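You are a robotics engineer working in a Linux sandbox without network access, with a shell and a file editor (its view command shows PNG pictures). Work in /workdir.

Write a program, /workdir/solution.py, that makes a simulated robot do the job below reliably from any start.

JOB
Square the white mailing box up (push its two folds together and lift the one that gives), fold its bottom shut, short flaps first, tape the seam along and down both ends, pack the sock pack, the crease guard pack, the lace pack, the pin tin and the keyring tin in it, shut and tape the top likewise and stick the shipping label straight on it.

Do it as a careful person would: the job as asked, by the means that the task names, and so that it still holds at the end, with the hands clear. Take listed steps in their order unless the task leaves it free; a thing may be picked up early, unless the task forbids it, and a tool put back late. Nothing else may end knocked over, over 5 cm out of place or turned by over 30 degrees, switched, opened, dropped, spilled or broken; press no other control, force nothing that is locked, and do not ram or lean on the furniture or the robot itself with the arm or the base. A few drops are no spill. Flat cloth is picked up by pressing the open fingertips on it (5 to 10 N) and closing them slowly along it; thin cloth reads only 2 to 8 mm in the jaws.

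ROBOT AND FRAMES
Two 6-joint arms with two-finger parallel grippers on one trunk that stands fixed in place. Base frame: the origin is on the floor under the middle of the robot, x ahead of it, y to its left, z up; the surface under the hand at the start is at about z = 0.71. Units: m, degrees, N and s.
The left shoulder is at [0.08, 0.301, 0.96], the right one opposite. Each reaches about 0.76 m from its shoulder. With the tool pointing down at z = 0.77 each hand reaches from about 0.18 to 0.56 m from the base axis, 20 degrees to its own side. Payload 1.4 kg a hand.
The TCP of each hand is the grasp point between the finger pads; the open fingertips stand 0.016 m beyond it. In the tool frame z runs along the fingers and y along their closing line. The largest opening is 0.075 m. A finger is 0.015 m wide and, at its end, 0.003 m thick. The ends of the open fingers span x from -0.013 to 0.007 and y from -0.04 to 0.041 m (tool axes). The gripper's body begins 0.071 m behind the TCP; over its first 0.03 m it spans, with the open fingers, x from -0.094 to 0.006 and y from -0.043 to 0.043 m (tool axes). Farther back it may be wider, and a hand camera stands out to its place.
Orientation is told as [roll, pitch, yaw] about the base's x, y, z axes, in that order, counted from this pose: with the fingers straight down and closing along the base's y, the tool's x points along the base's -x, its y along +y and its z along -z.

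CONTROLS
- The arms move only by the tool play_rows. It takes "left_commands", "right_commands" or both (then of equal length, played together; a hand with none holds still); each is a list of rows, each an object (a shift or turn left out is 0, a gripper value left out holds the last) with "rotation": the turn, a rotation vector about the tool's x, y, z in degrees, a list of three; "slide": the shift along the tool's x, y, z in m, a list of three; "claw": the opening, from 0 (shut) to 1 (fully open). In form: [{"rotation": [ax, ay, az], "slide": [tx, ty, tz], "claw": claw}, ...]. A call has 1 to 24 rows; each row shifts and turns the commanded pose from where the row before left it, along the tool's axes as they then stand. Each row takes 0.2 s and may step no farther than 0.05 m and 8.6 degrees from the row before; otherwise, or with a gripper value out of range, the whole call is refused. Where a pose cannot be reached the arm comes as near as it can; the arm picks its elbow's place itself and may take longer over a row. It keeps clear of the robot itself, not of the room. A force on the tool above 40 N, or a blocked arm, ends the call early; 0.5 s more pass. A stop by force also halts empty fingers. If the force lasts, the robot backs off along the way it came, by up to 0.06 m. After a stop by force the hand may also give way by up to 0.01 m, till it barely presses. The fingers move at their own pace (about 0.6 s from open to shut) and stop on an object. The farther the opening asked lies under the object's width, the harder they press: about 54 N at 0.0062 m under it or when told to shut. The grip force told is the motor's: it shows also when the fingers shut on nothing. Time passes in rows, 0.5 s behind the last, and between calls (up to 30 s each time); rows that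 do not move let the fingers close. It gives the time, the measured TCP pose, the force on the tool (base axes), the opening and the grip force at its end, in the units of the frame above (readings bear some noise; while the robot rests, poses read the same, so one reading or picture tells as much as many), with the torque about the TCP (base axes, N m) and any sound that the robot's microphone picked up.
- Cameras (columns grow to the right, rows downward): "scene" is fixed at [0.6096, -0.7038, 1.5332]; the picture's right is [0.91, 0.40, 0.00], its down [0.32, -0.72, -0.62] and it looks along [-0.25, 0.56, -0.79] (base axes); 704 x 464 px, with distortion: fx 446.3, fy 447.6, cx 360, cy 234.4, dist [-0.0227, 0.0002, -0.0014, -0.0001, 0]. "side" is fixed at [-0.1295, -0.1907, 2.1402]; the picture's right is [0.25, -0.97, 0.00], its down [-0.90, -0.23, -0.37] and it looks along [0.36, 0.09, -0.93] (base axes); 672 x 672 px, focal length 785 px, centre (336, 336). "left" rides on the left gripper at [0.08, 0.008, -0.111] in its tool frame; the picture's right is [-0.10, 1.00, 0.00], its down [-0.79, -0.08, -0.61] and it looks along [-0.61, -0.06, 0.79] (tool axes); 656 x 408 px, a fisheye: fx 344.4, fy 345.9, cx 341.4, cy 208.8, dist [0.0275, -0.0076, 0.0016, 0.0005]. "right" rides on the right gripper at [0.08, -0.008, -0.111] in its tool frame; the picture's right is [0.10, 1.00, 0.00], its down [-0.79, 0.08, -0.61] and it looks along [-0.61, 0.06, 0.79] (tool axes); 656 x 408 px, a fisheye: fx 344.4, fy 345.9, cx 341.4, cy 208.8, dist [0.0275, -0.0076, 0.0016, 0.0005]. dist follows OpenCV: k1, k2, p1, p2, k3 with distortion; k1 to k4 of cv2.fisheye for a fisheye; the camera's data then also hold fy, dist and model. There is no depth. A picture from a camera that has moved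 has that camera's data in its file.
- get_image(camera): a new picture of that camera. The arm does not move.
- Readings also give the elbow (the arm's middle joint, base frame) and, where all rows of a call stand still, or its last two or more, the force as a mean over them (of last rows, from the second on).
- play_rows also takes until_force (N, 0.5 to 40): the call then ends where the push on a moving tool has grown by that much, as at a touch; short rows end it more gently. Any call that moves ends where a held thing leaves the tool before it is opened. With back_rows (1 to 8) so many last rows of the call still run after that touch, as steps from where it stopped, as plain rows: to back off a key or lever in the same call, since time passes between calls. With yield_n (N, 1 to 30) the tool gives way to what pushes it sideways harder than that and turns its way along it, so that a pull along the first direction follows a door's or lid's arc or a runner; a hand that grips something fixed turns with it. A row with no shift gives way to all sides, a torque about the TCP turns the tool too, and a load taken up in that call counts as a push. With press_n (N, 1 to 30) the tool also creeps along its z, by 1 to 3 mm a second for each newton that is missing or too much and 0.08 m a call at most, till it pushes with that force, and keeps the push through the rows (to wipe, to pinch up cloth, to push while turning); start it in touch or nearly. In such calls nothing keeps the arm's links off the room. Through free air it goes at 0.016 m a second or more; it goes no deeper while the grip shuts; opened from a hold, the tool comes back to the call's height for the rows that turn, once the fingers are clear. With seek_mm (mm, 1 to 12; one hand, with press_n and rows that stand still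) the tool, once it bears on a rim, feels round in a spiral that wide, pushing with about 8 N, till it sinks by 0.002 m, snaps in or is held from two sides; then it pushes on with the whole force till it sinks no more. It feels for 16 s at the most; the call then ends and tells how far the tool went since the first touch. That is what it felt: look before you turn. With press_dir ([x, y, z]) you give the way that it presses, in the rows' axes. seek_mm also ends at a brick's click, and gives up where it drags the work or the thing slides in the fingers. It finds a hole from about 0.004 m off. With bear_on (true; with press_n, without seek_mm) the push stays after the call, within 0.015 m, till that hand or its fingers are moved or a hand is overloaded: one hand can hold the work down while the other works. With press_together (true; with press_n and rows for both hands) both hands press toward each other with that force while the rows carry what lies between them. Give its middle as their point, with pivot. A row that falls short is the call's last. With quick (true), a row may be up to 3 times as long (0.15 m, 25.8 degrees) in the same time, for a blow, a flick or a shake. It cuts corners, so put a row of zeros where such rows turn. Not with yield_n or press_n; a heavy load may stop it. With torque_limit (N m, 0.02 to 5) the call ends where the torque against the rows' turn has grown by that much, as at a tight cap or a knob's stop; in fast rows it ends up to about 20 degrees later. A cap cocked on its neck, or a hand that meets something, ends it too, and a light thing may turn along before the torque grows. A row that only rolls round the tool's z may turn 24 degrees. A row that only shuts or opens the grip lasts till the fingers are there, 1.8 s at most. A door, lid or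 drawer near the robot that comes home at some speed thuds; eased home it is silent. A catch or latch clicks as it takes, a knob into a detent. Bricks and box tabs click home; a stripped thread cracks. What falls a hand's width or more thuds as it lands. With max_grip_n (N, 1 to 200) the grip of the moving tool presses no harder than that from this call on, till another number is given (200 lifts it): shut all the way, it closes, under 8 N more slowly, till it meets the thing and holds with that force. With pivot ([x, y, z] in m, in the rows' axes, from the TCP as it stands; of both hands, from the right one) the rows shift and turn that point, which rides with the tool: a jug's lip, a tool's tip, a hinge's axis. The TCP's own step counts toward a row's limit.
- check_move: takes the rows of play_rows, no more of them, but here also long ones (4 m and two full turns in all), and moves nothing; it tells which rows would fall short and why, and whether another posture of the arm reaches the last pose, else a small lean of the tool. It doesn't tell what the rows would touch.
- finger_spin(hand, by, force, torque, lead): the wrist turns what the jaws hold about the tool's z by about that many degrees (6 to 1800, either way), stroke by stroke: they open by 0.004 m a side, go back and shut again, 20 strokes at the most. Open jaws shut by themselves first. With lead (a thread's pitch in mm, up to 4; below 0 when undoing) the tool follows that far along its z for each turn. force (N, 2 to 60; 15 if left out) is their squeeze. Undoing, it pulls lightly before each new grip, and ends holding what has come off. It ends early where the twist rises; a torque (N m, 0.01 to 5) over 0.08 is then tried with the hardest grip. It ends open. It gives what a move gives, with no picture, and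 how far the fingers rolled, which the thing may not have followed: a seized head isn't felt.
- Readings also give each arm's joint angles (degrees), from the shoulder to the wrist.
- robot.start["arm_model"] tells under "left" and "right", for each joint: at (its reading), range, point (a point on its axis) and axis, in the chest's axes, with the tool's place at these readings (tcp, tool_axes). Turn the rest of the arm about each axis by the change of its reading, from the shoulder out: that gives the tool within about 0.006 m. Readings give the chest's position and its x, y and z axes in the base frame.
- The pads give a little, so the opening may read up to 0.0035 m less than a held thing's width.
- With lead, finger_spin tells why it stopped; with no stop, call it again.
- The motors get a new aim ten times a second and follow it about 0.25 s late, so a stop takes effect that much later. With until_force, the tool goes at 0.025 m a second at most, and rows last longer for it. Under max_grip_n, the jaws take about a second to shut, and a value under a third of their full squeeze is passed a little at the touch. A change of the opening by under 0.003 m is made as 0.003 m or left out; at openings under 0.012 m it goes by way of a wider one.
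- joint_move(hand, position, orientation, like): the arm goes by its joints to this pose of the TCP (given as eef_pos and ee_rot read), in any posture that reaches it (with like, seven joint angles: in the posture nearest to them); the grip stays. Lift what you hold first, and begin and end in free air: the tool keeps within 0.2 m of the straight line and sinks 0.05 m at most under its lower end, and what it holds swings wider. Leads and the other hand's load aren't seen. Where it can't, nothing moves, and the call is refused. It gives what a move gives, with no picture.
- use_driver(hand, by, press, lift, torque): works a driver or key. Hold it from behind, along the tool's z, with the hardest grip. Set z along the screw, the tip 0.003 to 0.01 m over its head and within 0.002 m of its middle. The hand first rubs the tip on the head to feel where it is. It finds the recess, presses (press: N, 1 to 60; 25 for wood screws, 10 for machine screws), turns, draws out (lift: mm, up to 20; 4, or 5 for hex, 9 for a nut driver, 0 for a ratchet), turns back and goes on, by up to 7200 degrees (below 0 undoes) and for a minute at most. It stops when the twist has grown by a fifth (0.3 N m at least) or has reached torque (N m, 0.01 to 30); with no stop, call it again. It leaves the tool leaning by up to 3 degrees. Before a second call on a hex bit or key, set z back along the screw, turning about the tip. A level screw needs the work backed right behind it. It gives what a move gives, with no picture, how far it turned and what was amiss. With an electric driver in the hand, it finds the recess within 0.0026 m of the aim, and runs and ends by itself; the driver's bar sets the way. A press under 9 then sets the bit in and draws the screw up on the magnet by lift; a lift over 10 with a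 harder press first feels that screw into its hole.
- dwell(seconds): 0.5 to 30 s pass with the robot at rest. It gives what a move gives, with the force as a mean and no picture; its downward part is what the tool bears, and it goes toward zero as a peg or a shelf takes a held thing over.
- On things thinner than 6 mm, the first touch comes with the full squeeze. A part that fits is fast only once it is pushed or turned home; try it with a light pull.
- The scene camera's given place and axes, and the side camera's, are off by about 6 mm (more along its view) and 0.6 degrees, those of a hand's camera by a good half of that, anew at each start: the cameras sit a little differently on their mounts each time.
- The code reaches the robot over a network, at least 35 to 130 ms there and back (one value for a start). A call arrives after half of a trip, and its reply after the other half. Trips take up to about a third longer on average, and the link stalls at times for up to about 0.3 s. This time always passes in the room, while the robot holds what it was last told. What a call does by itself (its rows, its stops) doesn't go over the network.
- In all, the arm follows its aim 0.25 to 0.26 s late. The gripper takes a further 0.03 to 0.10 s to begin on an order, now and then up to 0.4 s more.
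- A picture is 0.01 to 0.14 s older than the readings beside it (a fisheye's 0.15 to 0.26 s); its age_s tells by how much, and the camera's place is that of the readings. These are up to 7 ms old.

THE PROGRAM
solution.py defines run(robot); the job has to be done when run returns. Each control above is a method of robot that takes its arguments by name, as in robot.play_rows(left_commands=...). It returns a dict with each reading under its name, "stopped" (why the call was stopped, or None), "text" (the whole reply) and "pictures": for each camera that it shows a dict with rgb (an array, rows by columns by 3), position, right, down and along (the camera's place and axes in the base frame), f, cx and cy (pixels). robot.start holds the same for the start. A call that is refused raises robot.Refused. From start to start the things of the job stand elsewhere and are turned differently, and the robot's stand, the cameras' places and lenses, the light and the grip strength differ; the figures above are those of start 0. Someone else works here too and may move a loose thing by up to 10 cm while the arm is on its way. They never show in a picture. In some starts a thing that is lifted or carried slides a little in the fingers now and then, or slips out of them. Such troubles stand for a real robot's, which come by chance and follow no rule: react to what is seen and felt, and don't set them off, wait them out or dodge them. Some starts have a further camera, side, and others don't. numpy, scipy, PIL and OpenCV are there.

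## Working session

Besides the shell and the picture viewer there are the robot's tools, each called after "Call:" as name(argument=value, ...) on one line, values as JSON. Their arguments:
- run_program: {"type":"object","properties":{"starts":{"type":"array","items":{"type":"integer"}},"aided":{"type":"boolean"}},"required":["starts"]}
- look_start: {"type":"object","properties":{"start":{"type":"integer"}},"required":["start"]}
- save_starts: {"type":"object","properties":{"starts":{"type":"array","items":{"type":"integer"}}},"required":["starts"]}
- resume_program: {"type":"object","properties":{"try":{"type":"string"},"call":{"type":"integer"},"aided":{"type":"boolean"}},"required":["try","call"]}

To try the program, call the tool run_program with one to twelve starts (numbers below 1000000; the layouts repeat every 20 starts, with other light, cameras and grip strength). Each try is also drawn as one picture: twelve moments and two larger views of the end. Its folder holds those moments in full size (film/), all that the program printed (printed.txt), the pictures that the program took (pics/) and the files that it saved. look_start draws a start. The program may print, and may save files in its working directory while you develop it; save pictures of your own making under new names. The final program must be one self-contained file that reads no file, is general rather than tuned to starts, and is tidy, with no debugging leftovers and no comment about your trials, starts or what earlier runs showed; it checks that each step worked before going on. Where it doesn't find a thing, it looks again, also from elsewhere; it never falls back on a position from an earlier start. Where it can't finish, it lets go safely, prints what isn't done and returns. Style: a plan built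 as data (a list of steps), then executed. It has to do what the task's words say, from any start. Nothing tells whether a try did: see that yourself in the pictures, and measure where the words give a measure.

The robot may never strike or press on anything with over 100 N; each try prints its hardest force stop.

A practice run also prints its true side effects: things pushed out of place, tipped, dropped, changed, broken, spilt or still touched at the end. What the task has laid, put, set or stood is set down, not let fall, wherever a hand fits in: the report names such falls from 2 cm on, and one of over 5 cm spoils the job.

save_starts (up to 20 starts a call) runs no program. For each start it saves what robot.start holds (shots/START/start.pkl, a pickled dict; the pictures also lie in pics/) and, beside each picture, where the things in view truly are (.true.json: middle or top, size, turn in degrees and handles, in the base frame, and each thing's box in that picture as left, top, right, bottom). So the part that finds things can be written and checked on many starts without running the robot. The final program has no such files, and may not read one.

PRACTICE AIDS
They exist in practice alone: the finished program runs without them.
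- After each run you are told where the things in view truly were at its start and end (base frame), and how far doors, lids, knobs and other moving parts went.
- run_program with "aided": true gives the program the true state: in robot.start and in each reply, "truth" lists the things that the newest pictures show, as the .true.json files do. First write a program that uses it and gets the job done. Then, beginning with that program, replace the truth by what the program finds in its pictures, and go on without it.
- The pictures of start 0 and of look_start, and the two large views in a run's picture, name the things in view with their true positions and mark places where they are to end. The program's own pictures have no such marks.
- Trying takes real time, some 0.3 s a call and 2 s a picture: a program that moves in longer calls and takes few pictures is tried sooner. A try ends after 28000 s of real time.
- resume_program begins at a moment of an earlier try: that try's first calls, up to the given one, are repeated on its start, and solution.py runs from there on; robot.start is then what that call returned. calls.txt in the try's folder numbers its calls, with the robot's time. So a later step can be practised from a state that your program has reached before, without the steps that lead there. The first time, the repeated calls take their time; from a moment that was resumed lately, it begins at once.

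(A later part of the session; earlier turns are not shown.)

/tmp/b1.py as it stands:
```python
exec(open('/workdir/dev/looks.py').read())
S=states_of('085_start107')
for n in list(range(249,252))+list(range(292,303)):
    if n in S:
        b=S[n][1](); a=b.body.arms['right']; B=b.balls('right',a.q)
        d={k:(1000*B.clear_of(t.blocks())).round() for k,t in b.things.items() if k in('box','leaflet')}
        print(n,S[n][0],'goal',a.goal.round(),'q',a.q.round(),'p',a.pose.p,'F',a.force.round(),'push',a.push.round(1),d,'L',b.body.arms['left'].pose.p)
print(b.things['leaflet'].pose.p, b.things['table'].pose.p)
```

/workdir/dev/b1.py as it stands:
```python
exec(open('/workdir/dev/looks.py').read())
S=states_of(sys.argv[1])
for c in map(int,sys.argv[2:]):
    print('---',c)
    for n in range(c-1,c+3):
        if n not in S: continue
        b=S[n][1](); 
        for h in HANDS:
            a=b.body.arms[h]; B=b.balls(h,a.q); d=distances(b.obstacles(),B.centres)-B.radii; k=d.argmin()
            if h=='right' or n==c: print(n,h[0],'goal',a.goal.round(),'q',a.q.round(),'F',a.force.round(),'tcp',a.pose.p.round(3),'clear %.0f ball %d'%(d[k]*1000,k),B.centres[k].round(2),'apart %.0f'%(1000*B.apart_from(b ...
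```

```bash
cd /workdir && for r in 184 198 186; do echo $r; grep " leg " runs/089_start$r/notes.txt | awk '{c=$1; $1="";$2=""; print c, $0}' | tr -d '[]' | awk '{if($2==25&&$3==22||$2==-55&&$3==22) printf "\n%s %s: ",$1,($2>0?"L":"R"); if ($2>=112) printf "%d,%d,%d|", $7-$2,$8,$9-$3}' ; echo; done; python3 dev/b1.py 089_start184 828 833 836 838 2>&1 | head -40
```

```text
184

223 L: -10,-2,1|-2,-3,-1|4,-1,-7|3,2,-6|1,1,-6|1,-1,-5|3,-2,-4|0,2,-1|1,1,-2|-1,-9,1|-1,-7,1|2,-8,3|-1,2,4|5,9,-7|
322 R: -6,1,0|5,-4,1|2,1,-3|4,0,-2|7,3,-8|2,1,3|2,-2,5|1,3,3|2,3,2|2,0,2|1,-3,3|1,-1,4|5,-2,-3|
372 R: -5,-1,-1|5,-3,-2|2,1,-4|2,2,-2|3,1,-4|0,3,2|0,-2,4|0,-1,3|-1,0,4|0,3,3|-1,1,1|1,-1,1|0,0,3|5,-1,-5|
828 L: 31,-7,-20|14,-8,-8|20,-6,-8|27,-6,-10|21,-4,-5|7,-7,12|6,-7,23|6,-5,22|6,-8,18|6,-5,9|7,-5,3|10,-3,1|24,-1,-7|
879 L: 34,-7,-22|16,-11,-8|22,-8,-7|26,-8,-8|22,-10,-2|-31,-6,60|
926 L: 4,-5,1|15,-8,0|11,-6,2|20,-5,2|23,-6,4|16,-7,10|-43,-1,81|-8,-1,12|8,-5,2|12,-5,3|6,-6,10|-51,0,82|
1070 L: 2,-4,-2|13,-6,-3|12,-6,-1|19,-5,-1|20,-3,0|17,-5,6|-41,-2,74|-10,0,9|6,-3,0|10,-3,1|5,-3,6|-52,2,76|
198

215 L: -11,1,3|-4,1,0|4,0,-8|1,7,-9|1,1,-6|1,1,-3|1,3,-5|0,3,-4|0,3,-5|0,-11,4|1,-8,3|0,1,4|-5,5,2|
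314 R: -9,-1,0|0,-3,-1|0,0,-6|0,1,-3|-1,1,-4|1,-2,1|2,-3,1|1,1,0|1,0,0|1,3,-2|0,1,-2|-1,3,-2|1,-4,-5|
833 L: -6,0,1|2,-1,-2|5,1,-8|3,5,-6|4,1,-7|4,-2,-4|-2,4,-1|-2,1,1|-3,1,0|-2,-10,4|-1,-10,4|1,-12,6|-3,5,6|4,11,-5|
935 R: -10,2,-1|-3,-1,-1|-3,-1,-4|-4,-2,1|-4,0,2|1,-5,2|2,-4,0|2,1,-2|2,0,0|2,2,1|2,4,-1|0,5,-2|1,-2,-3|
186

246 L: -6,-1,2|2,0,-1|4,5,-5|2,5,-5|3,1,-4|2,-1,-1|1,-2,1|-2,2,2|-1,0,2|-2,-7,5|-1,-5,3|1,-7,5|0,-1,4|2,9,-5|
338 R: -5,-1,2|7,-5,1|3,0,0|3,-2,3|4,0,1|-1,1,10|1,-1,10|0,2,9|0,1,7|-1,1,6|-1,1,5|0,-2,6|-1,-1,6|2,-1,1|
864 L: -1,-1,-1|6,-1,-3|3,3,-3|3,0,-1|4,0,-1|2,-2,2|-2,-2,7|-4,0,8|-4,0,9|-6,-5,11|-6,-4,11|-5,-1,9|-9,7,6|
962 R: -12,0,0|-1,-5,0|-1,2,-6|0,-2,-1|-1,-1,-4|1,-3,1|2,-3,0|1,2,-1|2,0,-1|1,2,0|0,2,-1|-1,3,0|2,-1,-4|
--- 828
--- 833
--- 836
--- 838
```

View /workdir/runs/089_start184/film.png

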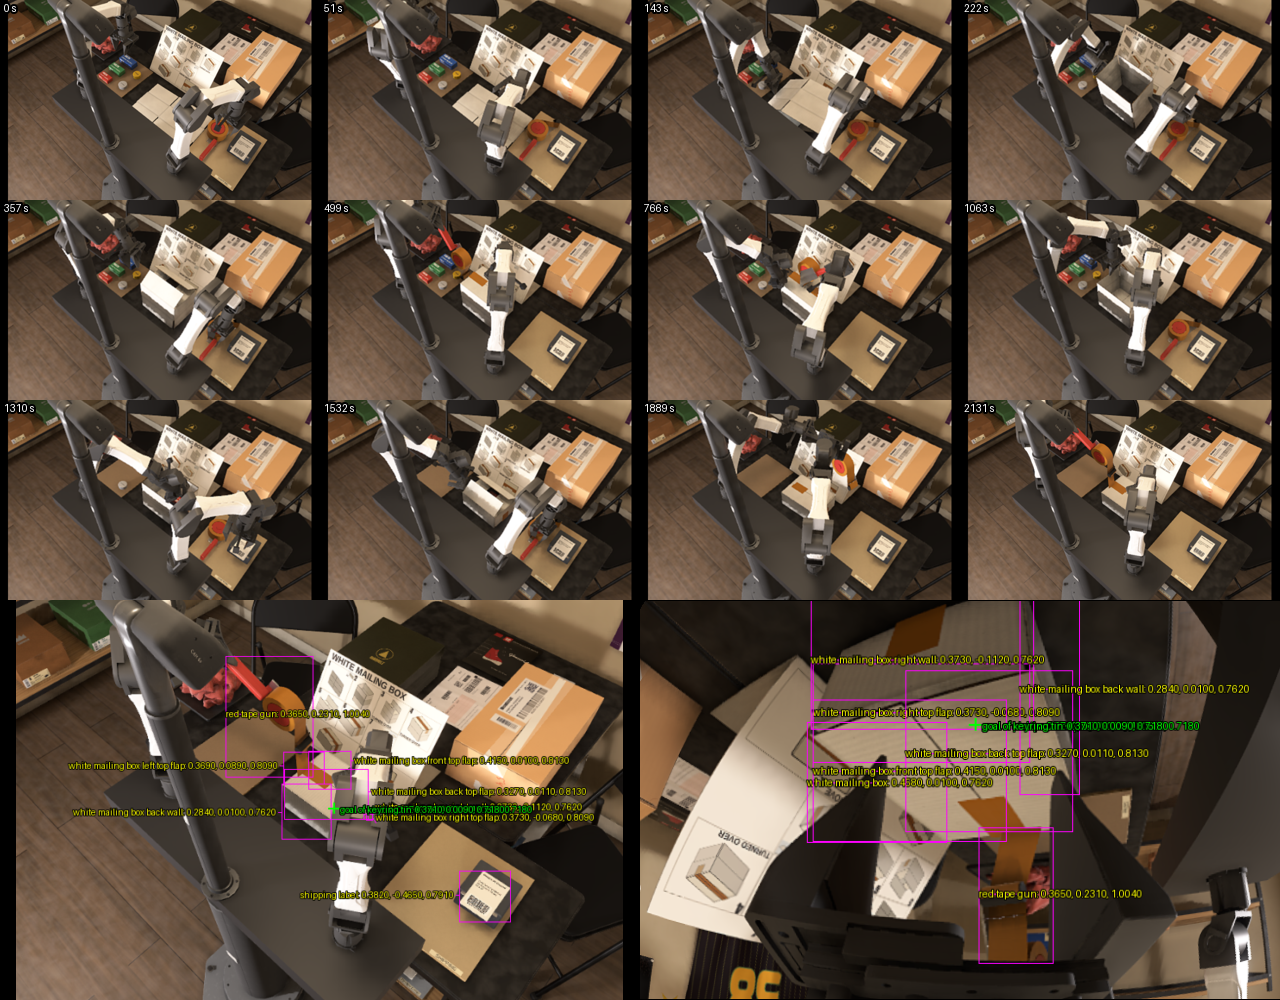

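```bash
cd /workdir && sed -n '826,829p' runs/089_start184/calls.txt | cut -c1-300; cat dev/b1.py; wc runs/089_start184/log.txt; head -c 600 runs/089_start184/log.txt; sed -n 140,285p src/10_kinematics.py; grep -n "JOINT_LOW\|JOINT_HIGH" src/10*
```

```text
826 1631.7 s play_rows
827 1632.9 s play_rows
828 1634.5 s play_rows
829 1636.1 s play_rows
exec(open('/workdir/dev/looks.py').read())
S=states_of(sys.argv[1])
for c in map(int,sys.argv[2:]):
    print('---',c)
    for n in range(c-1,c+3):
        if n not in S: continue
        b=S[n][1](); 
        for h in HANDS:
            a=b.body.arms[h]; B=b.balls(h,a.q); d=distances(b.obstacles(),B.centres)-B.radii; k=d.argmin()
            if h=='right' or n==c: print(n,h[0],'goal',a.goal.round(),'q',a.q.round(),'F',a.force.round(),'tcp',a.pose.p.round(3),'clear %.0f ball %d'%(d[k]*1000,k),B.centres[k].round(2),'apart %.0f'%(1000*B.apart_from(b.balls(OTHER[h]))),b.loads[h] and b.loads[h].name)
  119  1919 10023 runs/089_start184/log.txt
== MARK find_the_things_on_the_table#0 call 0 time 0.0 cpu 0
    survey
== MARK draw_the_flat_box_to_the_work_spot#0 call 33 time 54.7 cpu 39
    find #2 box 0.333 -0.008 0.717 yaw 97.4 cor 179 top [1.  0.1 0. ] 0,0,0,0 0,0,0,0 q 0.34 w 612 err -2 -3 -0 0.4 cor 1 fl 0,0,0,0
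== MARK square_the_box_up#0 call 48 time 105.1 cpu 43
    touch -0.0001412 -0.001568
    press 11 -0.0006364 11.5 -7.4
    press 14 0.005446 11.8 -9.7
    bent [-7.553 17.127 -6.192] [ 2.743 -4.98   3.067] [ 1.6  2.7 11. ]
    find #4 box 0.325 0.086 0.797 yaw 97.0 cor 86 top [1.  0.1 0. ] 0,0,0,0 0,0,0,0 q 0.38 w 608 err -    return rz(yaw) @ ry(pitch) @ rx(roll) @ np.diag([-1.0, 1.0, -1.0])


def axes_from(z, x):
    """Axes with the given z, and with x on the side of the given x."""
    z = unit(np.asarray(z, float))
    y = unit(cross(z, np.asarray(x, float)))
    return triple(cross(y, z), y, z)


# ---------------------------------------------------------------- the arms

JOINT_LOW = vec(-148, -88, 28, -87, 3, -117)
JOINT_HIGH = vec(173, 118, 174, 87, 177, 117)
JOINT_PACE = vec(5, 4, 4, 7, 7, 7)
JOINT_LAG = vec(0, 0, 0, 1.2, 1.2, 1.2)
STIFFNESS = np.radians(vec(80, 80, 80, 10, 10, 10))
DEAD_BAND = vec(0.3, 0.92, 0.8, 0.62, 0.7, 0.55)
MOST_TRIM = vec(2, 2, 2, 6, 6, 6)
FLEX = vec(0.03, 0.05, 0.03, 0.47, 0.7, 0.5)
BACKLASH = vec(0.16, 0.05, 0.02, 0.02, 0.08, 0.05)
TIP = vec(-0.003, 0, 0.016)
FLANGE_TO_TCP = vec(0.1663, 0, -0.044)
FLANGE_TO_TOOL = np.array([[0, 0, 1.0], [0, 1, 0], [-1, 0, 0]])


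def shoulder(hand):
    return vec(0.06, 0.3 * SIDE[hand], 0.96)


def chain(hand, q):
    """The tool's pose, and a point on each joint's axis and that axis."""
    s = SIDE[hand]
    q = np.moveaxis(q, -1, 0)
    base = rz(-s * q[0])
    upper = base @ ry(q[1])
    fore = base @ ry(q[1] + q[2] - 90)
    wrist = base @ ry(q[1] + q[2] + q[3] - 90)
    neck = wrist @ rz(s * (q[4] - 90))
    flange = neck @ rx(-s * q[5])
    links = shoulder(hand), 0.02 * base[..., 0], 0.264 * upper[..., 2], fore @ vec(0.245, 0, 0.06), 0.074 * wrist[..., 0], 0 * Z
    points = np.cumsum(np.swapaxes(triple(*links), -1, -2), axis=-2)
    axes = triple(-s * Z, base[..., 1], base[..., 1], base[..., 1], s * wrist[..., 2], -s * neck[..., 0])
    return Pose(points[..., 5, :] + flange @ FLANGE_TO_TCP, flange @ FLANGE_TO_TOOL), points, np.swapaxes(axes, -1, -2)


def forward(hand, q):
    return chain(hand, q)[0]


def inverse(hand, pose):
    """Joint angles for a tool pose; out of reach they lie beyond the joints' limits."""
    s = SIDE[hand]
    flange = pose.R @ FLANGE_TO_TOOL.T
    centre = pose.p - flange @ FLANGE_TO_TCP - shoulder(hand)
    yaw = heading(centre)
    M = rz(-yaw) @ flange
    swing = np.degrees(np.arcsin(np.clip(M[..., 1, 0], -1, 1)))
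    pitch = wrap(angle_of(M[..., 0, 0], -M[..., 2, 0]) - 60) + 60
    out = np.hypot(centre[..., 0], centre[..., 1]) - 0.02 - 0.074 * cos(pitch)
    up = centre[..., 2] + 0.074 * sin(pitch)
    upper, fore = 0.264, np.hypot(0.245, 0.06)
    c = (out ** 2 + up ** 2 - upper ** 2 - fore ** 2) / (2 * upper * fore)
    bend = np.degrees(np.arccos(np.clip(c, -1, 1)) - np.arccosh(np.maximum(c, 1)))
    lean = angle_of(up, out) - angle_of(upper + fore * cos(bend), fore * sin(bend))
    elbow = bend + angle_of(0.245, 0.06)
    return triple(-s * yaw, lean, elbow, pitch - lean - elbow + 90, 90 + s * swing, -s * angle_of(M[..., 1, 1], -M[..., 1, 2]))


def joint_margin(q):
    return np.minimum(q - JOINT_LOW, JOINT_HIGH - q).min(axis=-1)


def joint_torques(hand, q, forces):
    """Torques of forces (base axes) at points (tool axes) about the six joints."""
    tool, points, axes = chain(hand, q)
    return sum((dot(cross(tool(at)[..., None, :] - points, force), axes) for at, force in forces), np.zeros(6))


def own_weight_torques(hand, q):
    tool, points, axes = chain(hand, q)
    centres = np.vstack([(points[1:4] + points[2:5]) / 2, points[4] + 0.04 * tool.R[:, 2], tool((-0.029, 0, -0.09))])
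    weights = np.triu(np.ones((6, 6)))[:, 1:] * vec(11.8, 9.8, 3.9, 3.4, 5.9)
    levers = weights @ centres - weights.sum(axis=1)[:, None] * points
    return np.sum(cross(levers, -Z) * axes, axis=1)


class Arm:
    """What is known of one arm: its calibration, its readings, its last command and its load.

    A state of the arm is six joint angles and the force with which its point of contact pushes."""

    def __init__(self, hand, reply):
        self.hand = hand
        self.offsets = np.zeros(6)
        self.base = Pose()
        self.mount = None
        self.carried = []
        self.contact, self.push = TIP, np.zeros(3)
        self.trim = np.zeros(6)
        self.slide = np.zeros(6)
        self.read(reply)
        self.aim = self.reading
        self.goal = self.q

    def read(self, reply):
        self.reading = Pose(reply[self.hand + '_eef_pos'], tool_axes(*reply[self.hand + '_ee_rot']))
        self.q = np.delete(np.array(reply[self.hand + '_joint angles'], float), 2)
        self.width = reply[self.hand + '_width']
        self.force = np.array(reply[self.hand + '_ft_force'])
        self.torque = np.array(reply[self.hand + '_ft_torque'])

    @property
    def state(self):
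        return np.r_[self.goal, self.push]

    def load(self, q, push):
        """Joint torques from what the hand carries and from the force with which it pushes."""
        return joint_torques(self.hand, q, self.carried + [(self.contact, -push)])

    def sag(self, q, push):
        return FLEX * (own_weight_torques(self.hand, q) + self.load(q, push))

    def link_angles(self):
        return self.q + self.sag(self.q, self.push) - BACKLASH * self.slide

    @property
    def pose(self):
        return self.base @ forward(self.hand, self.link_angles() + self.offsets)

    @property
    def target(self):
        return self.base @ forward(self.hand, self.goal + self.offsets + self.sag(self.goal, self.push))

    @property
    def miss(self):
        """How far the point of contact is from where it was sent."""
        return self.pose(self.contact) - self.target(self.contact)

    def roughly(self, poses):
        return inverse(self.hand, self.base.inverse() @ poses) - self.offsets

    def solve(self, pose, push=np.zeros(3)):
        """The state that puts the tool at a pose while it pushes with this force."""
        q = self.roughly(pose)
        return np.r_[q - self.sag(q, push), push]
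152:JOINT_LOW = vec(-148, -88, 28, -87, 3, -117)
153:JOINT_HIGH = vec(173, 118, 174, 87, 177, 117)
210:    return np.minimum(q - JOINT_LOW, JOINT_HIGH - q).min(axis=-1)
```

```bash
cd /workdir && cat dev/hooks.py | head -120
```

```text
# ================= DEV ONLY
import os,sys,pickle,time,glob,json,traceback
np.set_printoptions(precision=3,suppress=True,linewidth=200)
_G=globals()
class _P(pickle.Pickler):
    def persistent_id(s,o):
        if isinstance(o,type) and _G.get(o.__name__) is o and o.__module__==_P.__module__: return o.__name__
        if type(o) is np.ndarray and o.nbytes>60000:
            import zlib; f='/workdir/state/blobs/%x_%d.npy'%(zlib.crc32(o.tobytes()),o.nbytes)
            if not os.path.exists(f): np.save(f,o)
            return f
class _U(pickle.Unpickler):
    def persistent_load(s,n): return np.load(n) if n[0]=='/' else _G[n]
def pdump(o,f):
    with open(f,'wb') as h: _P(h).dump(o)
def pload(f):
    with open(f,'rb') as h: return _U(h).load()
class Spy:
    def __init__(s,robot):
        s.r=robot; s.start=robot.start; s.Refused=robot.Refused; s.last=robot.start; s.truth={}; s.n=0; s.note(robot.start); s.body=None; s.extra={}
        s.log='/workdir/state/%d_%d.log'%(time.time(),os.getpid())
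    def __reduce__(s): return (dict,())
    def note(s,r):
        for t in r.get('truth') or []: s.truth[t['name'].replace('white mailing ','')]=dict(t,when=r.get('time',s.last['time'] if hasattr(s,'last') else 0))
    def __getattr__(s,name):
        f=getattr(s.r,name)
        def g(**kw):
            r=f(**kw); s.note(r); s.n+=1
            if 'time' in r:
                s.last=r
                if s.body is not None: s.dump()
            ex={k:v for k,v in r.items() if not(k.endswith(('_eef_pos','_ee_rot','_ft_force','_ft_torque','_width','_grip_force','_joint angles','_elbow','_mean force')) or k in('stopped','text','time','truth','pictures','chest position','chest axes','taken') or 'allow a turn' in k or (k,str(v))==('heard','rip') or k in('stops so far','head pan, tilt'))}
            if ex or r.get('stopped'): print('  !!',s.n,r.get('time'),name,ex,r.get('stopped'))
            return r
        return g
    def dump(s):
        import io
        b=io.BytesIO(); _P(b).dump((s.body,s.extra)); r=s.last
        with open(s.log,'ab') as h: pickle.dump((np.r_[r['left_eef_pos'],r['right_eef_pos']],r['time'],s.n,b.getvalue()),h)
def load_state(spy):
    import io
    best=None; here=np.r_[spy.start['left_eef_pos'],spy.start['right_eef_pos']]
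    for f in sorted(glob.glob('/workdir/state/*.log'))[::-1][:60]:
        with open(f,'rb') as h:
            while True:
                try: p,t,n,b=pickle.load(h)
                except Exception: break
                d=np.abs(p-here).max()+abs(t-spy.start['time'])*1e-3
                if best is None or d<=best[0]-(0 if best[3]==f else 1e-9): best=(d,n,b,f)
        if best and best[0]<3e-4: break
    if best is None or best[0]>0.008: body,extra,n=pload(glob.glob('/workdir/state/*_t64.pkl')[0])[0],{},41; assert abs(spy.start['time']-64)<1,best and best[0]
    else: body,extra=_U(io.BytesIO(best[2])).load(); n=best[1]
    body.sounds=[]; body.robot=spy; spy.n=n; spy.body=body; spy.extra=extra
    for a in body.arms.values(): a.read(spy.start)
    print('== RESUMED',n); return body,extra
def crop(v,c,half=60,s=5,g=0.7,step=10):
    x0,y0=int(c[0]-half),int(c[1]-half)
    M=np.array([[s,0,-x0*s],[0,s,-y0*s]],float)
    im=cv2.warpAffine(cv2.cvtColor(v.rgb,cv2.COLOR_RGB2BGR),M,(2*half*s,2*half*s),flags=cv2.INTER_CUBIC); im=(255*(im/255.)**g).astype(np.uint8)
    for k in range(-(-x0//step)*step,x0+2*half,step): cv2.line(im,((k-x0)*s,0),((k-x0)*s,6),(0,255,255)); k%(2*step) or cv2.putText(im,str(k),((k-x0)*s-12,18),0,0.4,(0,255,255))
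    for k in range(-(-y0//step)*step,y0+2*half,step): cv2.line(im,(0,(k-y0)*s),(6,(k-y0)*s),(0,255,255)); k%(2*step) or cv2.putText(im,str(k),(8,(k-y0)*s+4),0,0.4,(0,255,255))
    return im,(lambda p:tuple(np.round((np.array(p)-[x0,y0])*s).astype(int).tolist()))
def tri(obs):
    A=np.zeros((3,3));b=np.zeros(3)
    for v,px in obs:
        r=v.pose.R@v.bearings(np.array(px,float)); P=np.eye(3)-np.outer(r,r); A+=P; b+=P@v.pose.p
    p=np.linalg.solve(A,b); return p,[np.linalg.norm(v.project(p)-px).round(1) for v,px in obs]
SIDES={'left':(1,0),'right':(-1,0),'front':(0,-1),'back':(0,1)}
def truth_box(T,guess=None,say=True):
    T={k:t for k,t in T.items()}; obs=[]; box=Box(Pose())
    for n in sorted((n for n in ('box right wall','box left wall','box back wall') if n in T),key=lambda n:T[n].get('when',0)): box.corner=T[n]['now'] if 'back' in n else 180-T[n]['now']
    if guess is not None: box.flaps=dict(guess.flaps)
    for n,sd in SIDES.items():
        k='box' if n=='front' else f'box {n} wall'
        if k in T: obs.append((box.wall(sd)[0](CARD/2*Y),T[k]['centre'],T[k].get('when',0)))
        for e,en in ((-1,'bottom'),(1,'top')):
            k=f'box {n} {en} flap'
            if k in T: box.flaps[sd,e]=T[k]['now']; obs.append((box.flap(sd,e)((0,0,FLAP/2)),T[k]['centre'],T[k].get('when',0)))
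    newest=max(o[2] for o in obs); obs=[o for o in obs if o[2]>newest-1.5]; assert len(obs)>2
    a,b=(np.array(v) for v in list(zip(*obs))[:2]); r,rs=Rotation.align_vectors(b-b.mean(0),a-a.mean(0)); R=r.as_matrix()
    box.pose=Pose(b.mean(0)-R@a.mean(0),R)
    if say: print('   box',box.pose.p,'u',R[:,0].round(2),'w',R[:,2].round(2),'yaw %.1f corner %.1f'%(heading(R[:,0]),box.corner),'fit mm %.1f/%d'%(np.abs(box.pose(a)-b).max()*1000,len(a)),*[e+':'+','.join('%.0f'%box.flaps[sd,k] for sd in SIDES.values()) for e,k in(('B',-1),('T',1))])
    return box

DEV={}
_print=print
def print(*a,**k):
    if 'spy' in DEV and 'file' not in k and not DEV.get('v'):
        for f in 'log.txt','notes.txt':
            with open(f,'a') as h: _print(*a,file=h)
    else: _print(*a,**k)
def fmt(a):
    if isinstance(a,(float,np.floating)): return '%.4g'%a
    return str(a)
def note(*a,look=0,cams=('scene',),verbose=0):
    if 'spy' in DEV: print(DEV['spy'].n,*map(fmt,a),file=open('notes.txt','a'))
    if 'spy' not in DEV or verbose>DEV.get('v',0) or a[0] in('posture','clamp','packing') and a[-1]>0: return
    print('   ',*map(fmt,a),flush=True)
    if look: glance(DEV['bench'])
def contacts(tag): pass
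def begin(bench,aim):
    DEV['aim']=aim
    if 'spy' in DEV: mark(bench.body,aim.replace(' ','_')+'#%d'%bench.attempt)
def mark(body,tag): body.robot.dump(); print('== MARK',tag,'call',body.robot.n,'time',body.robot.last['time'],'cpu %.0f'%time.process_time(),flush=True)
def true_thing(name,T,belief=None):
    """what the truth says, in the program's terms"""
    flat=lambda t,turn_by:Pose(t['centre'],rz(t['yaw']+turn_by))
    if name=='box':
        b=truth_box(T,say=False); sx=np.sign(b.pose.R[1,0]); sz=belief.top_end if belief else 1; sy=sx*sz
        o=Box(b.pose@Pose(R=np.diag([sx,sy,sz])),90+sz*(b.corner-90)); o.top_end=sz; names={v:k for k,v in SIDES.items()}
        for (side,end) in o.flaps:
            k=((int(sx*side[0]),int(sy*side[1])),int(sz*end))
            o.flaps[side,end]=b.flaps[k] if 'box %s %s flap'%(names[k[0]],'top' if k[1]>0 else 'bottom') in T or not belief else belief.flaps[side,end]
        return o.upright()
    if name==GUN: return GUN_SHAPE.at(flat(T['red tape gun'],0)@Pose((.0366,.0099,0)))
    if name==FEEDER: return FEEDER_SHAPE.at(flat(T['shipping label'],90) if 'shipping label' in T and abs(T['shipping label']['centre'][2]-.791)<.003 else flat(T['label feeder'],90)@Pose((-.026,0,.038)))
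    if name in GOODS:
        return Item(GOODS[name],60<T[name].get('tilt',0)<120 and not GOODS[name].round).at(flat(T[name],0))
    if name in BOARDS:
```

```bash
cd /workdir && grep -n "" runs/089_start184/log.txt | sed -n '68,119p' | cut -c1-190; awk '($1>=205 && $1<=223) || ($1>=800 && $1<=828) || ($1>=1049 && $1<=1070)' runs/089_start184/notes.txt | cut -c1-170
```

```text
68:== MARK pack_the_pin_tin#0 call 628 time 1258.7 cpu 184
69:    laid 0.049 [ 1.079 -2.561  2.295]
70:    find #49 pin tin 0.330 0.004 0.762 yaw -50.5 q 0.37 w 137 err -1 -0 0 0.0
71:== MARK pack_the_keyring_tin#0 call 660 time 1311.7 cpu 190
72:    laid 0.0526 [ 0.523 -0.947  1.99 ]
73:    find #52 keyring tin 0.326 -0.055 0.760 yaw -152.6 q 0.42 w 133 err -1 -1 -3 0.0
74:== MARK fold_the_short_top_flaps#0 call 690 time 1366.0 cpu 196
75:    find #54 box 0.372 -0.001 0.763 yaw 90.2 cor 90 top [-0.  0.  1.] 90,64,0,2 90,90,90,90 q 0.31 w 496 err 2 -2 0 0.3 cor 0 fl -1,1,-1,3
76:== MARK tuck_the_far_flap_over_the_short_ones#0 call 719 time 1414.5 cpu 202
77:    find #56 box 0.372 -0.000 0.762 yaw 90.9 cor 89 top [-0.  0.  1.] 90,86,0,28 90,90,90,90 q 0.29 w 479 err 2 -2 -0 0.2 cor 0 fl -1,-1,-1,1
78:== MARK fold_the_long_top_flaps#0 call 740 time 1463.6 cpu 211
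79:    find #58 box 0.370 0.001 0.762 yaw 88.8 cor 90 top [-0.  0.  1.] 92,88,52,52 90,90,90,90 q 0.27 w 518 err -1 -1 0 0.5 cor 1 fl 1,-0,-0,-1
80:== MARK take_the_tape_gun_in_the_left_hand#0 call 769 time 1517.4 cpu 217
81:    find #59 tape gun 0.411 -0.310 0.745 yaw 1.6 q 0.45 w 247 err -1 -1 0 -0.4
82:    grip #61 right 1 q 0.12 w 203 moved 13 mm 6 deg | was 8 0 -4 p -0.9 s -1.0 | left 20 0 -1 p 5.1 s -1.0
83:  !! 800 1583.0 play_rows {'stopped in row 24 (right hand)': 'the arm was blocked; the commanded pose is now the measured one'} stopped in row 24 (right hand): the arm was blocked; the co
84:take the tape gun in the left hand: a move was cut short (stopped in row 24 (right hand): the arm was blocked; the commanded pose is now the measured one)
85:== MARK tape_the_left_half_of_the_top_seam#0 call 805 time 1588.9 cpu 221
86:    grip #62 left 0 q 0.40 w 305 moved 15 mm 1 deg | was 11 -1 -9 p 0.9 s -0.5 | left -2 -1 -1 p 0.2 s -0.5
87:    confirm #63 box shift 2 15/209 belief err -1 -1 0 0.5 cor 1 fl 1,-1,3,-13 BAD
88:  !! 844 1662.1 play_rows {'heard': 'snap'} None
89:tape the left half of the top seam: the tape has not taken all the way
90:    find #64 box 0.365 0.006 0.762 yaw 94.4 cor 86 top [-0.  0.  1.] 90,90,90,90 90,90,90,90 q 0.23 w 216 err -3 3 0 2.0 cor -3 fl -1,0,0,0
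91:    tape ??????00000000006999999999950000000000000000000000000000000000
92:== MARK tape_the_left_half_of_the_top_seam#1 call 858 time 1681.6 cpu 228
93:    grip #65 left 0 q 0.40 w 295 moved 7 mm 2 deg | was 3 -2 2 p -0.8 s -0.4 | left -1 -2 -2 p 0.8 s -0.4
94:  !! 886 1739.1 play_rows {'heard': 'snap'} None
95:tape the left half of the top seam: the tape gun ran off the box
96:    find #67 box 0.371 0.005 0.762 yaw 92.6 cor 88 top [-0.  0.  1.] 90,90,90,90 90,90,90,90 q 0.32 w 191 err -1 -2 0 -0.0 cor -1 fl -1,0,0,0
97:    tape ??????00000000089999999999600000000000000000000000000000000000
98:== MARK tape_the_left_half_of_the_top_seam#2 call 902 time 1763.8 cpu 240
99:    grip #68 left 0 q 0.41 w 294 moved 2 mm 1 deg | was -2 -1 -2 p 1.1 s 0.1 | left 0 -1 -2 p 0.5 s 0.1
100:  !! 927 1814.7 play_rows {'heard': 'snap'} None
101:tape the left half of the top seam: the tape gun ran off the box
102:    find #70 box 0.375 0.016 0.762 yaw 94.2 cor 88 top [-0.  0.  1.] 90,90,90,90 90,90,90,90 q 0.34 w 200 err -1 1 0 0.6 cor -1 fl -0,0,-0,-0
103:    tape ??????99999999999999999999950000000000000000000000000000000000
104:== MARK put_the_tape_gun_back#0 call 955 time 1860.8 cpu 251
105:  !! 957 1869.7 play_rows {'heard': 'snap'} None
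106:    grip #71 left 0 q 0.17 w 228 moved 16 mm 2 deg | was 13 -7 -3 p 1.3 s -3.9 | left -2 -7 -1 p -0.5 s -3.9
107:    find #72 tape gun 0.409 -0.310 0.745 yaw 0.7 q 0.46 w 223 err -3 -2 0 -0.3
108:== MARK set_the_box_on_the_work_spot#0 call 990 time 1934.7 cpu 256
109:    find #74 box 0.364 0.002 0.764 yaw 91.0 cor 89 top [-0.  0.  1.] 90,90,90,90 90,90,90,90 q 0.33 w 371 err -1 1 1 0.8 cor -1 fl -0,0,-0,-0
110:    tape 00000000002999999999999999980000000000000000000000000000000000
111:== MARK take_the_tape_gun_in_the_left_hand#0 call 1013 time 1965.8 cpu 258
112:    find #75 tape gun 0.410 -0.310 0.745 yaw 0.8 q 0.42 w 246 err -1 -1 0 -0.2
113:    grip #77 right 1 q 0.14 w 166 moved 19 mm 1 deg | was 9 2 -5 p 0.3 s -1.0 | left -5 2 9 p 1.4 s -1.0
114:== MARK tape_the_left_half_of_the_top_seam#3 call 1049 time 2041.3 cpu 268
115:    grip #78 left 0 q 0.40 w 306 moved 13 mm 0 deg | was 9 -1 -9 p 0.4 s -0.1 | left -1 -1 -1 p 0.2 s -0.1
116:tape the left half of the top seam: the tape gun ran off the box
117:    find #80 box 0.369 0.011 0.764 yaw 91.8 cor 88 top [-0.  0.  1.] 90,90,90,90 90,90,90,90 q 0.32 w 201 err -2 0 1 0.9 cor -1 fl -0,0,-0,-0
118:    tape ??????99999999999999999999970000000000000000000000000000000000
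119:== MARK stopped call 1099 time 2131.0 cpu 276
205 viewpoint right [ -0.11   0.06   0.   158.7  -20.31 -22.68] 2.916
209 grip #14 left 0 q 0.38 w 297 moved 8 mm 0 deg | was 7 1 -5 p -0.1 s 0.5 | left 0 1 -1 p -0.0 s 0.5
213 locate 47 45
213 confirm #15 box shift 1 48/215 belief err -0 -1 -1 0.5 cor 0 fl 1,-1,-1,-1
223 leg 25 22 43 0 0 [26  0 20] [0 0 0] None
806 viewpoint right [  0.14   0.1   -0.     2.29  -2.34 -25.  ] 2.914
810 grip #62 left 0 q 0.40 w 305 moved 15 mm 1 deg | was 11 -1 -9 p 0.9 s -0.5 | left -2 -1 -1 p 0.2 s -0.5
815 locate 15 11
815 confirm #63 box shift 2 15/209 belief err -1 -1 0 0.5 cor 1 fl 1,-1,3,-13 BAD
828 leg 25 22 43 0 0 [26  1 24] [0 0 0] None
1051 viewpoint right [  0.02   0.1   -0.   -36.7   -3.64 -16.78] 2.943
1054 grip #78 left 0 q 0.40 w 306 moved 13 mm 0 deg | was 9 -1 -9 p 0.4 s -0.1 | left -1 -1 -1 p 0.2 s -0.1
1058 locate 60 63
1058 confirm #79 box shift 2 64/206 belief err -1 1 1 0.7 cor -1 fl -0,0,-0,-0
1070 leg 25 22 43 0 0 [25  0 22] [0 0 0] None
```

```bash
cd /workdir && cat src/50_moves*; sed -n 120,200p dev/hooks.py | cut -c1-260; cat dev/full.py
```

```text
# ---------------------------------------------------------------- the workplace and free moves in it

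GUN, FEEDER, BOARDS = 'tape gun', 'label feeder', ('prize board', 'work board')


class Load(NamedTuple):
    """A thing in a hand. The hand's grip, balls that fill the thing, and its two points are told in its own axes."""
    name: str
    grip: Pose
    width: float
    balls: np.ndarray
    weight: float = 0.0
    centre: np.ndarray = 0 * Z
    contact: np.ndarray = 0 * Z

    def fills(self, arm):
        return abs(arm.width - self.width + 0.001) < 0.006


class Bench:
    """The robot with what it knows of its workplace."""

    def __init__(self, body):
        self.body = body
        self.things = {}
        self.homes = {}
        self.loads = dict.fromkeys(HANDS)
        self.gun_hold = None
        self.labelled = False
        self.attempt = 0

    @property
    def box(self):
        return self.things['box']

    @box.setter
    def box(self, box):
        self.things['box'] = box

    def holder(self, name):
        return next((hand for hand, load in self.loads.items() if load and load.name == name), None)

    def load(self, hand, load):
        """From now on the hand carries this load, or none."""
        arm = self.body.arms[hand]
        target, self.loads[hand] = arm.target, load
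        arm.carried, arm.contact = ([(load.grip.inverse()(load.centre), -load.weight * Z)], load.grip.inverse()(load.contact)) if load else ([], TIP)
        arm.goal = arm.solve(target, arm.push)[:6]

    def obstacles(self, *without):
        return ROBOT_BLOCKS + [block for name, thing in self.things.items() if name not in without and not self.holder(name) for block in thing.blocks()]

    def balls(self, hand, q=None, width=None):
        """The arm with what it holds, where it stands unless joint angles are given."""
        arm, load = self.body.arms[hand], self.loads[hand]
        held = load and np.column_stack([load.grip.inverse()(load.balls[:, :3]), load.balls[:, 3]])
        return arm_balls(arm, arm.goal if q is None else q, arm.width if width is None else width, held)

    def idle(self, hand):
        """The arm as it would stand at rest."""
        return self.balls(hand, self.body.arms[hand].roughly(placed(hand, *REST)))

    def route(self, hand, goal, other):
        """A free path of joint angles to `goal`, straight or by way of two detours."""
        start, blocks = self.body.arms[hand].goal, self.obstacles()
        share = np.linspace(0, 1, 31)
        tents = np.array([np.interp(share, (0, 1 / 3, 2 / 3, 1), peak) for peak in ((0, 1, 0, 0), (0, 0, 1, 0))]).T

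        def paths(detours):
            return start + share[:, None] * (goal - start) + tents @ detours.reshape(-1, 2, 6)

        def room(q):
            balls = self.balls(hand, q)
            return np.minimum(balls.clear_of(blocks), balls.apart_from(other) - 0.01)

        first, last = room(np.array([start, goal])) - 0.002
        wanted = np.minimum(0.032, np.minimum(first + 0.09 * share, last + 0.09 * (1 - share)))

        def score(detours):
            q = paths(detours)
            lack = np.maximum(wanted - room(q), np.maximum(-1.5 - joint_margin(q), 0) / 100).clip(0).max(axis=1)
            return -lack - np.abs(detours).mean(axis=1) * 1e-4

        detours = np.zeros(12)
        if score(detours[None])[0] < 0:
            span = np.tile(vec(35, 40, 50, 50, 40, 40), 2)
            detours, best = search(score, -span, span, count=120)
            if best < -0.02:
                raise Failed(f'the {hand} hand finds no free way')
        path, pace = paths(detours)[0], JOINT_PACE * (0.7 if self.holder(GUN) == hand else 1)
        effort = np.cumsum(np.r_[0, np.max(np.abs(np.diff(path, axis=0)) / pace, axis=1) + 1e-6])
        at = np.linspace(0, effort[-1], int(np.ceil(effort[-1])) + 1)[1:]
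        return np.column_stack([np.interp(at, effort, column) for column in path.T] + [0 * at] * 3)

    def travel(self, targets, claw=None, rest=0):
        """Bring the hands to poses in free air, together where they stay apart. Fingers shut first and open last."""
        body = self.body
        goals = {hand: body.states(hand, [pose])[0, :6] for hand, pose in targets.items()}
        wanted = {hand: 0 if self.loads[hand] else body.arms[hand].width if claw is None else for_hand(claw, hand) for hand in targets}
        narrow = {hand: min(width, body.arms[hand].width) for hand, width in wanted.items()}
        for hand, width in narrow.items():
            body.arms[hand].width, body.arms[hand].trim = width, np.zeros(6)
        standing = {hand: self.balls(hand) for hand in HANDS}
        order = sorted(goals, key=lambda hand: -self.balls(hand, goals[hand]).apart_from(standing[OTHER[hand]]))
        paths = {}
        for hand in order:
            paths[hand] = self.route(hand, goals[hand], standing[OTHER[hand]])
            standing[hand] = self.balls(hand, goals[hand])
        turns = [{hand: path} for hand, path in paths.items()]
        if len(paths) == 2:
            left, right = (self.balls(hand, stretched([body.arms[hand].state, *paths[hand]], 30)[:, :6]) for hand in HANDS)
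            if left.apart_from(right).min() > min(0.04, standing['left'].apart_from(standing['right']) - 0.002):
                turns = [paths]
        for moves in turns:
            body.must(body.play(moves, claw=None if claw is None else narrow, rest=rest * (wanted == narrow)))
        if wanted != narrow:
            body.stay(targets, claw=wanted, rest=3)

    def retire(self, hands=HANDS):
        self.travel({hand: placed(hand, *REST) for hand in hands})

    def keep_hold(self, hand):
        """Fails if the fingers show that they no longer have the load, which is then to be sought below them."""
        load = self.loads[hand]
        if not load.fills(self.body.arms[hand]):
            self.load(hand, None)
            if load.name in self.things:
                thing, lost = self.things[load.name], self.body.pose(hand) @ load.grip.inverse()
                self.things[load.name] = thing.at(Pose((*lost.p[:2], thing.pose.p[2]), rz(heading(lost.axis(0)))))
            raise Failed(f'the {load.name} is not in the {hand} hand')

    def back_off(self):
        """Get the hands out of whatever they touch, keeping what they carry."""
        body = self.body
        body.call('dwell', seconds=0.5)
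        for hand, arm in body.arms.items():
            with suppress(Failed):
                if self.loads[hand]:
                    self.keep_hold(hand)
            body.stay([hand], claw=None if self.loads[hand] else max(arm.width + 0.012, 0.03), rest=3)
        for hand in HANDS:
            back = Z if self.loads[hand] else unit(0.3 * Z - body.goal(hand).axis(2))
            for distance in 0.05, 0.025:
                with suppress(Failed):
                    if self.balls(hand).clear_of(self.obstacles()) < 0.04:
                        body.withdraw({hand: distance * back})

    def posture(self, hand, poses, boxes, axes, freedom, width=0.0, others=None, push=0 * Z):
        """The tool axes that leave the arm most room in `poses(axes)`, which are shared out among some states of the box.

        They differ from `axes` by no more than the angles of `freedom` about the tool's y, x and z. The command for a push
        lies well beyond the true pose, and the robot wants that clear of its trunk too."""
        arm, room = self.body.arms[hand], self.obstacles('box')
        scenes = [box.blocks() for box in boxes]
        others = self.balls(OTHER[hand]) if others is None else others

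        def turned(rows):
            return axes @ ry(rows[..., 0]) @ rx(rows[..., 1]) @ rz(rows[..., 2])

        def score(rows):
            q = arm.roughly(poses(turned(rows)[:, None]))
            balls = self.balls(hand, q, width)
            rest = balls.without_tips()
            parts = np.split(rest.centres, len(scenes), axis=1)
            own = np.hstack([Balls(part, rest.radii).clear_of(scene) for part, scene in zip(parts, scenes)])
            command = q - arm.load(q, push) / STIFFNESS
            margins = (joint_margin(q) / 12, rest.clear_of(room) / 0.02, own / 0.008, balls.apart_from(others) / 0.025,
                       joint_margin(command) / 6, self.balls(hand, command, width).clear_of(ROBOT_BLOCKS) / 0.012 - 0.8)
            return np.minimum(np.min(np.broadcast_arrays(*margins), axis=(0, 2)), 1) - np.hypot(rows[:, 0], rows[:, 1]) / 100 - np.abs(rows[:, 2]) / 1000

        best, margin = search(score, -np.array(freedom), freedom, count=100)
        note('posture', hand, best.round(), margin) #DEV
        if margin < -0.8:
            raise Failed(f'the {hand} hand finds no posture for its work')
        return turned(best)
    if name in BOARDS:
        t=T['prize board' if name==BOARDS[0] else 'tan work board']; return board(*t['size'][:2]).at(flat(t,0))
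    foot=flat(T['mailing box leaflet'],90)@Pose((-.103,0,-.133))
    if name=='leaflet': return LEAFLET_SHAPE.at(foot)
    return TABLE_SHAPE.at(Pose((foot.p[0]-.34,0,TABLE)))
ALL=lambda:('box',GUN,FEEDER,*GOODS,*BOARDS,'leaflet','table')
def brief(name,t):
    s='%s %.3f %.3f %.3f yaw %.1f'%(name,*t.pose.p,heading(t.pose.axis(0)))
    if name=='box': s+=' cor %.0f top %s '%(t.corner,t.top.round(1))+' '.join(','.join('%.0f'%t.flaps[sd,e] for sd in SHORT_SIDES+LONG_SIDES) for e in(1,-1))
    return s
def record(kind,name,bench,sights,true,found=None):
    meta=[{k:v for k,v in vars(w.view).items() if k not in('rgb','free')} for w in sights]; DEV['looks']=DEV.get('looks',-1)+1
    with open('looks.log','ab') as h: _P(h).dump(dict(kind=kind,name=name,aim=DEV.get('aim'),views=meta,things=dict(bench.things),loads=dict(bench.loads),arms=bench.body.arms,true=true,found=found,T=dict(DEV['spy'].truth),time=DEV['spy'].last['time'],hold=benc
def seen(name,belief,T=None):
    try: return true_thing(name,T or DEV['spy'].truth,belief)
    except Exception as e: return None
def error(name,t,true):
    if true is None: return ''
    d=(t.pose.p-true.pose.p)*1000; yaw=0 if getattr(t,'round',0) else wrap(heading(t.pose.axis(0))-heading(true.pose.axis(0)),360 if name in(GUN,FEEDER) else 180)
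    s='err %.0f %.0f %.0f %.1f'%(*d,yaw); bad=np.linalg.norm(d)>8 or abs(yaw)>4
    if name=='box':
        fl=np.array([t.flaps[sd,1]-true.flaps[sd,1] for sd in SHORT_SIDES+LONG_SIDES]); s+=' cor %.0f fl %s'%(t.corner-true.corner,','.join('%.0f'%f for f in fl)); bad|=np.abs(fl).max()>10 or abs(t.corner-true.corner)>4 or t.top@true.top<.9
    return s+' BAD'*bool(bad)
def survey_note(bench,sights):
    if 'spy' not in DEV: return
    true={n:seen(n,None) for n in ALL()}; record('survey',None,bench,sights,true)
    e={n:error(n,t,true[n]) for n,t in bench.things.items() if n not in('table','leaflet')}; note('survey',*[n+' '+x for n,x in e.items() if 'BAD' in x]); note(str(e),verbose=1)
def found_note(bench,name,sights,found,kind='find'):
    if 'spy' not in DEV: return
    true=seen(name,found.thing); record(kind,name,bench,sights,true,found.thing)
    note(kind,'#%d'%DEV['looks'],brief(name,found.thing),'q %.2f w %.0f'%(found.score/max(found.weight,1),found.weight),error(name,found.thing,true))
def confirm_note(bench,name,sights,found):
    if 'spy' not in DEV: return
    true=seen(name,bench.things[name]); record('confirm',name,bench,sights,true,found.thing); gap=np.linalg.norm(found.thing.pose.p-bench.things[name].pose.p)*1000
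    e=error(name,bench.things[name],true); note('confirm','#%d'%DEV['looks'],name,'shift %.0f'%gap,'%.0f/%.0f'%found[1:3],'belief',e,verbose='BAD' not in e and gap<8)
def true_gun(T,gun):
    t=T.get('red tape gun')
    if t and 'handles' in t:
        c,h=gun.inverse()(np.array([t['centre'],t['handles'][0]])); return (c-(-.0366,-.0099,0))*1000,-angle_of(c[0]-h[0],c[2]-h[2]),angle_of(c[0]-h[0],c[1]-h[1])-angle_of(.0934,.0171)
def grip_note(bench,hand,sights,gun,found):
    if 'spy' not in DEV: return
    T=DEV['spy'].truth; record('grip',hand,bench,sights,None,found.thing); a,b=true_gun(T,gun.pose),true_gun(T,found.thing.pose); f=lambda x:'%.0f %.0f %.0f p %.1f s %.1f'%(*x[0],*x[1:]) if x else ''
    note('grip','#%d'%DEV['looks'],hand,bench.gun_hold,'q %.2f w %.0f'%(found.score/max(found.weight,1),found.weight),'moved %.0f mm %.0f deg'%tuple(np.array(gun.pose.gap(found.thing.pose))*(1000,1)),'| was',f(a),'| left',f(b))
_look=Body.look
def _counted(s,name):
    v=_look(s,name); v.index=DEV['pics']=DEV.get('pics',-1)+1; v.state={h:(a.goal.copy(),a.width) for h,a in s.arms.items()}; return v
Body.look=_counted
def play_plan(robot,first=None,last=None):
    spy=Spy(robot); aims=[st.aim for st in PLAN]; index=lambda t:next(i for i,a in enumerate(aims) if t in a)
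    if robot.start['time']>0.5: body,extra=load_state(spy); bench=extra['bench']; i0=index(first) if first else extra['step']
    else: body=spy.body=Body(spy); bench=spy.extra['bench']=Bench(body); i0=0
    DEV.update(spy=spy,bench=bench,aim='')
    for i in range(i0,index(last)+1 if last else len(PLAN)):
        spy.extra['step']=i
        try: achieve(bench,PLAN[i])
        except Failed as e: _print('STOPPED',e); mark(body,'stopped'); return
    if not last: clear_hands(bench)
    t=spy.truth.get('shipping label')
    if t and bench.labelled: b=true_thing('box',spy.truth,bench.box); note('label',((b.pose.inverse()(t['centre'])-DECK*Z)*1000).round(),wrap(t['yaw']-heading(b.pose.axis(0))+90,180),t['tilt'])
    mark(body,'end'); print('.\n'*0,end='')
def offline(run_dir,call):
    import io
    t=float([l for l in open(run_dir+'/calls.txt') if l.split()[0]==str(call)][0].split()[1])
    for f in sorted(glob.glob('/workdir/state/*.log'))[::-1]:
        with open(f,'rb') as h:
            while True:
                try: p,tt,n,b=pickle.load(h)
                except Exception: break
                if abs(n-call)<90 and abs(tt-t)<0.051: return _U(io.BytesIO(b)).load()[1]['bench']
def run(robot): play_plan(robot)
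```

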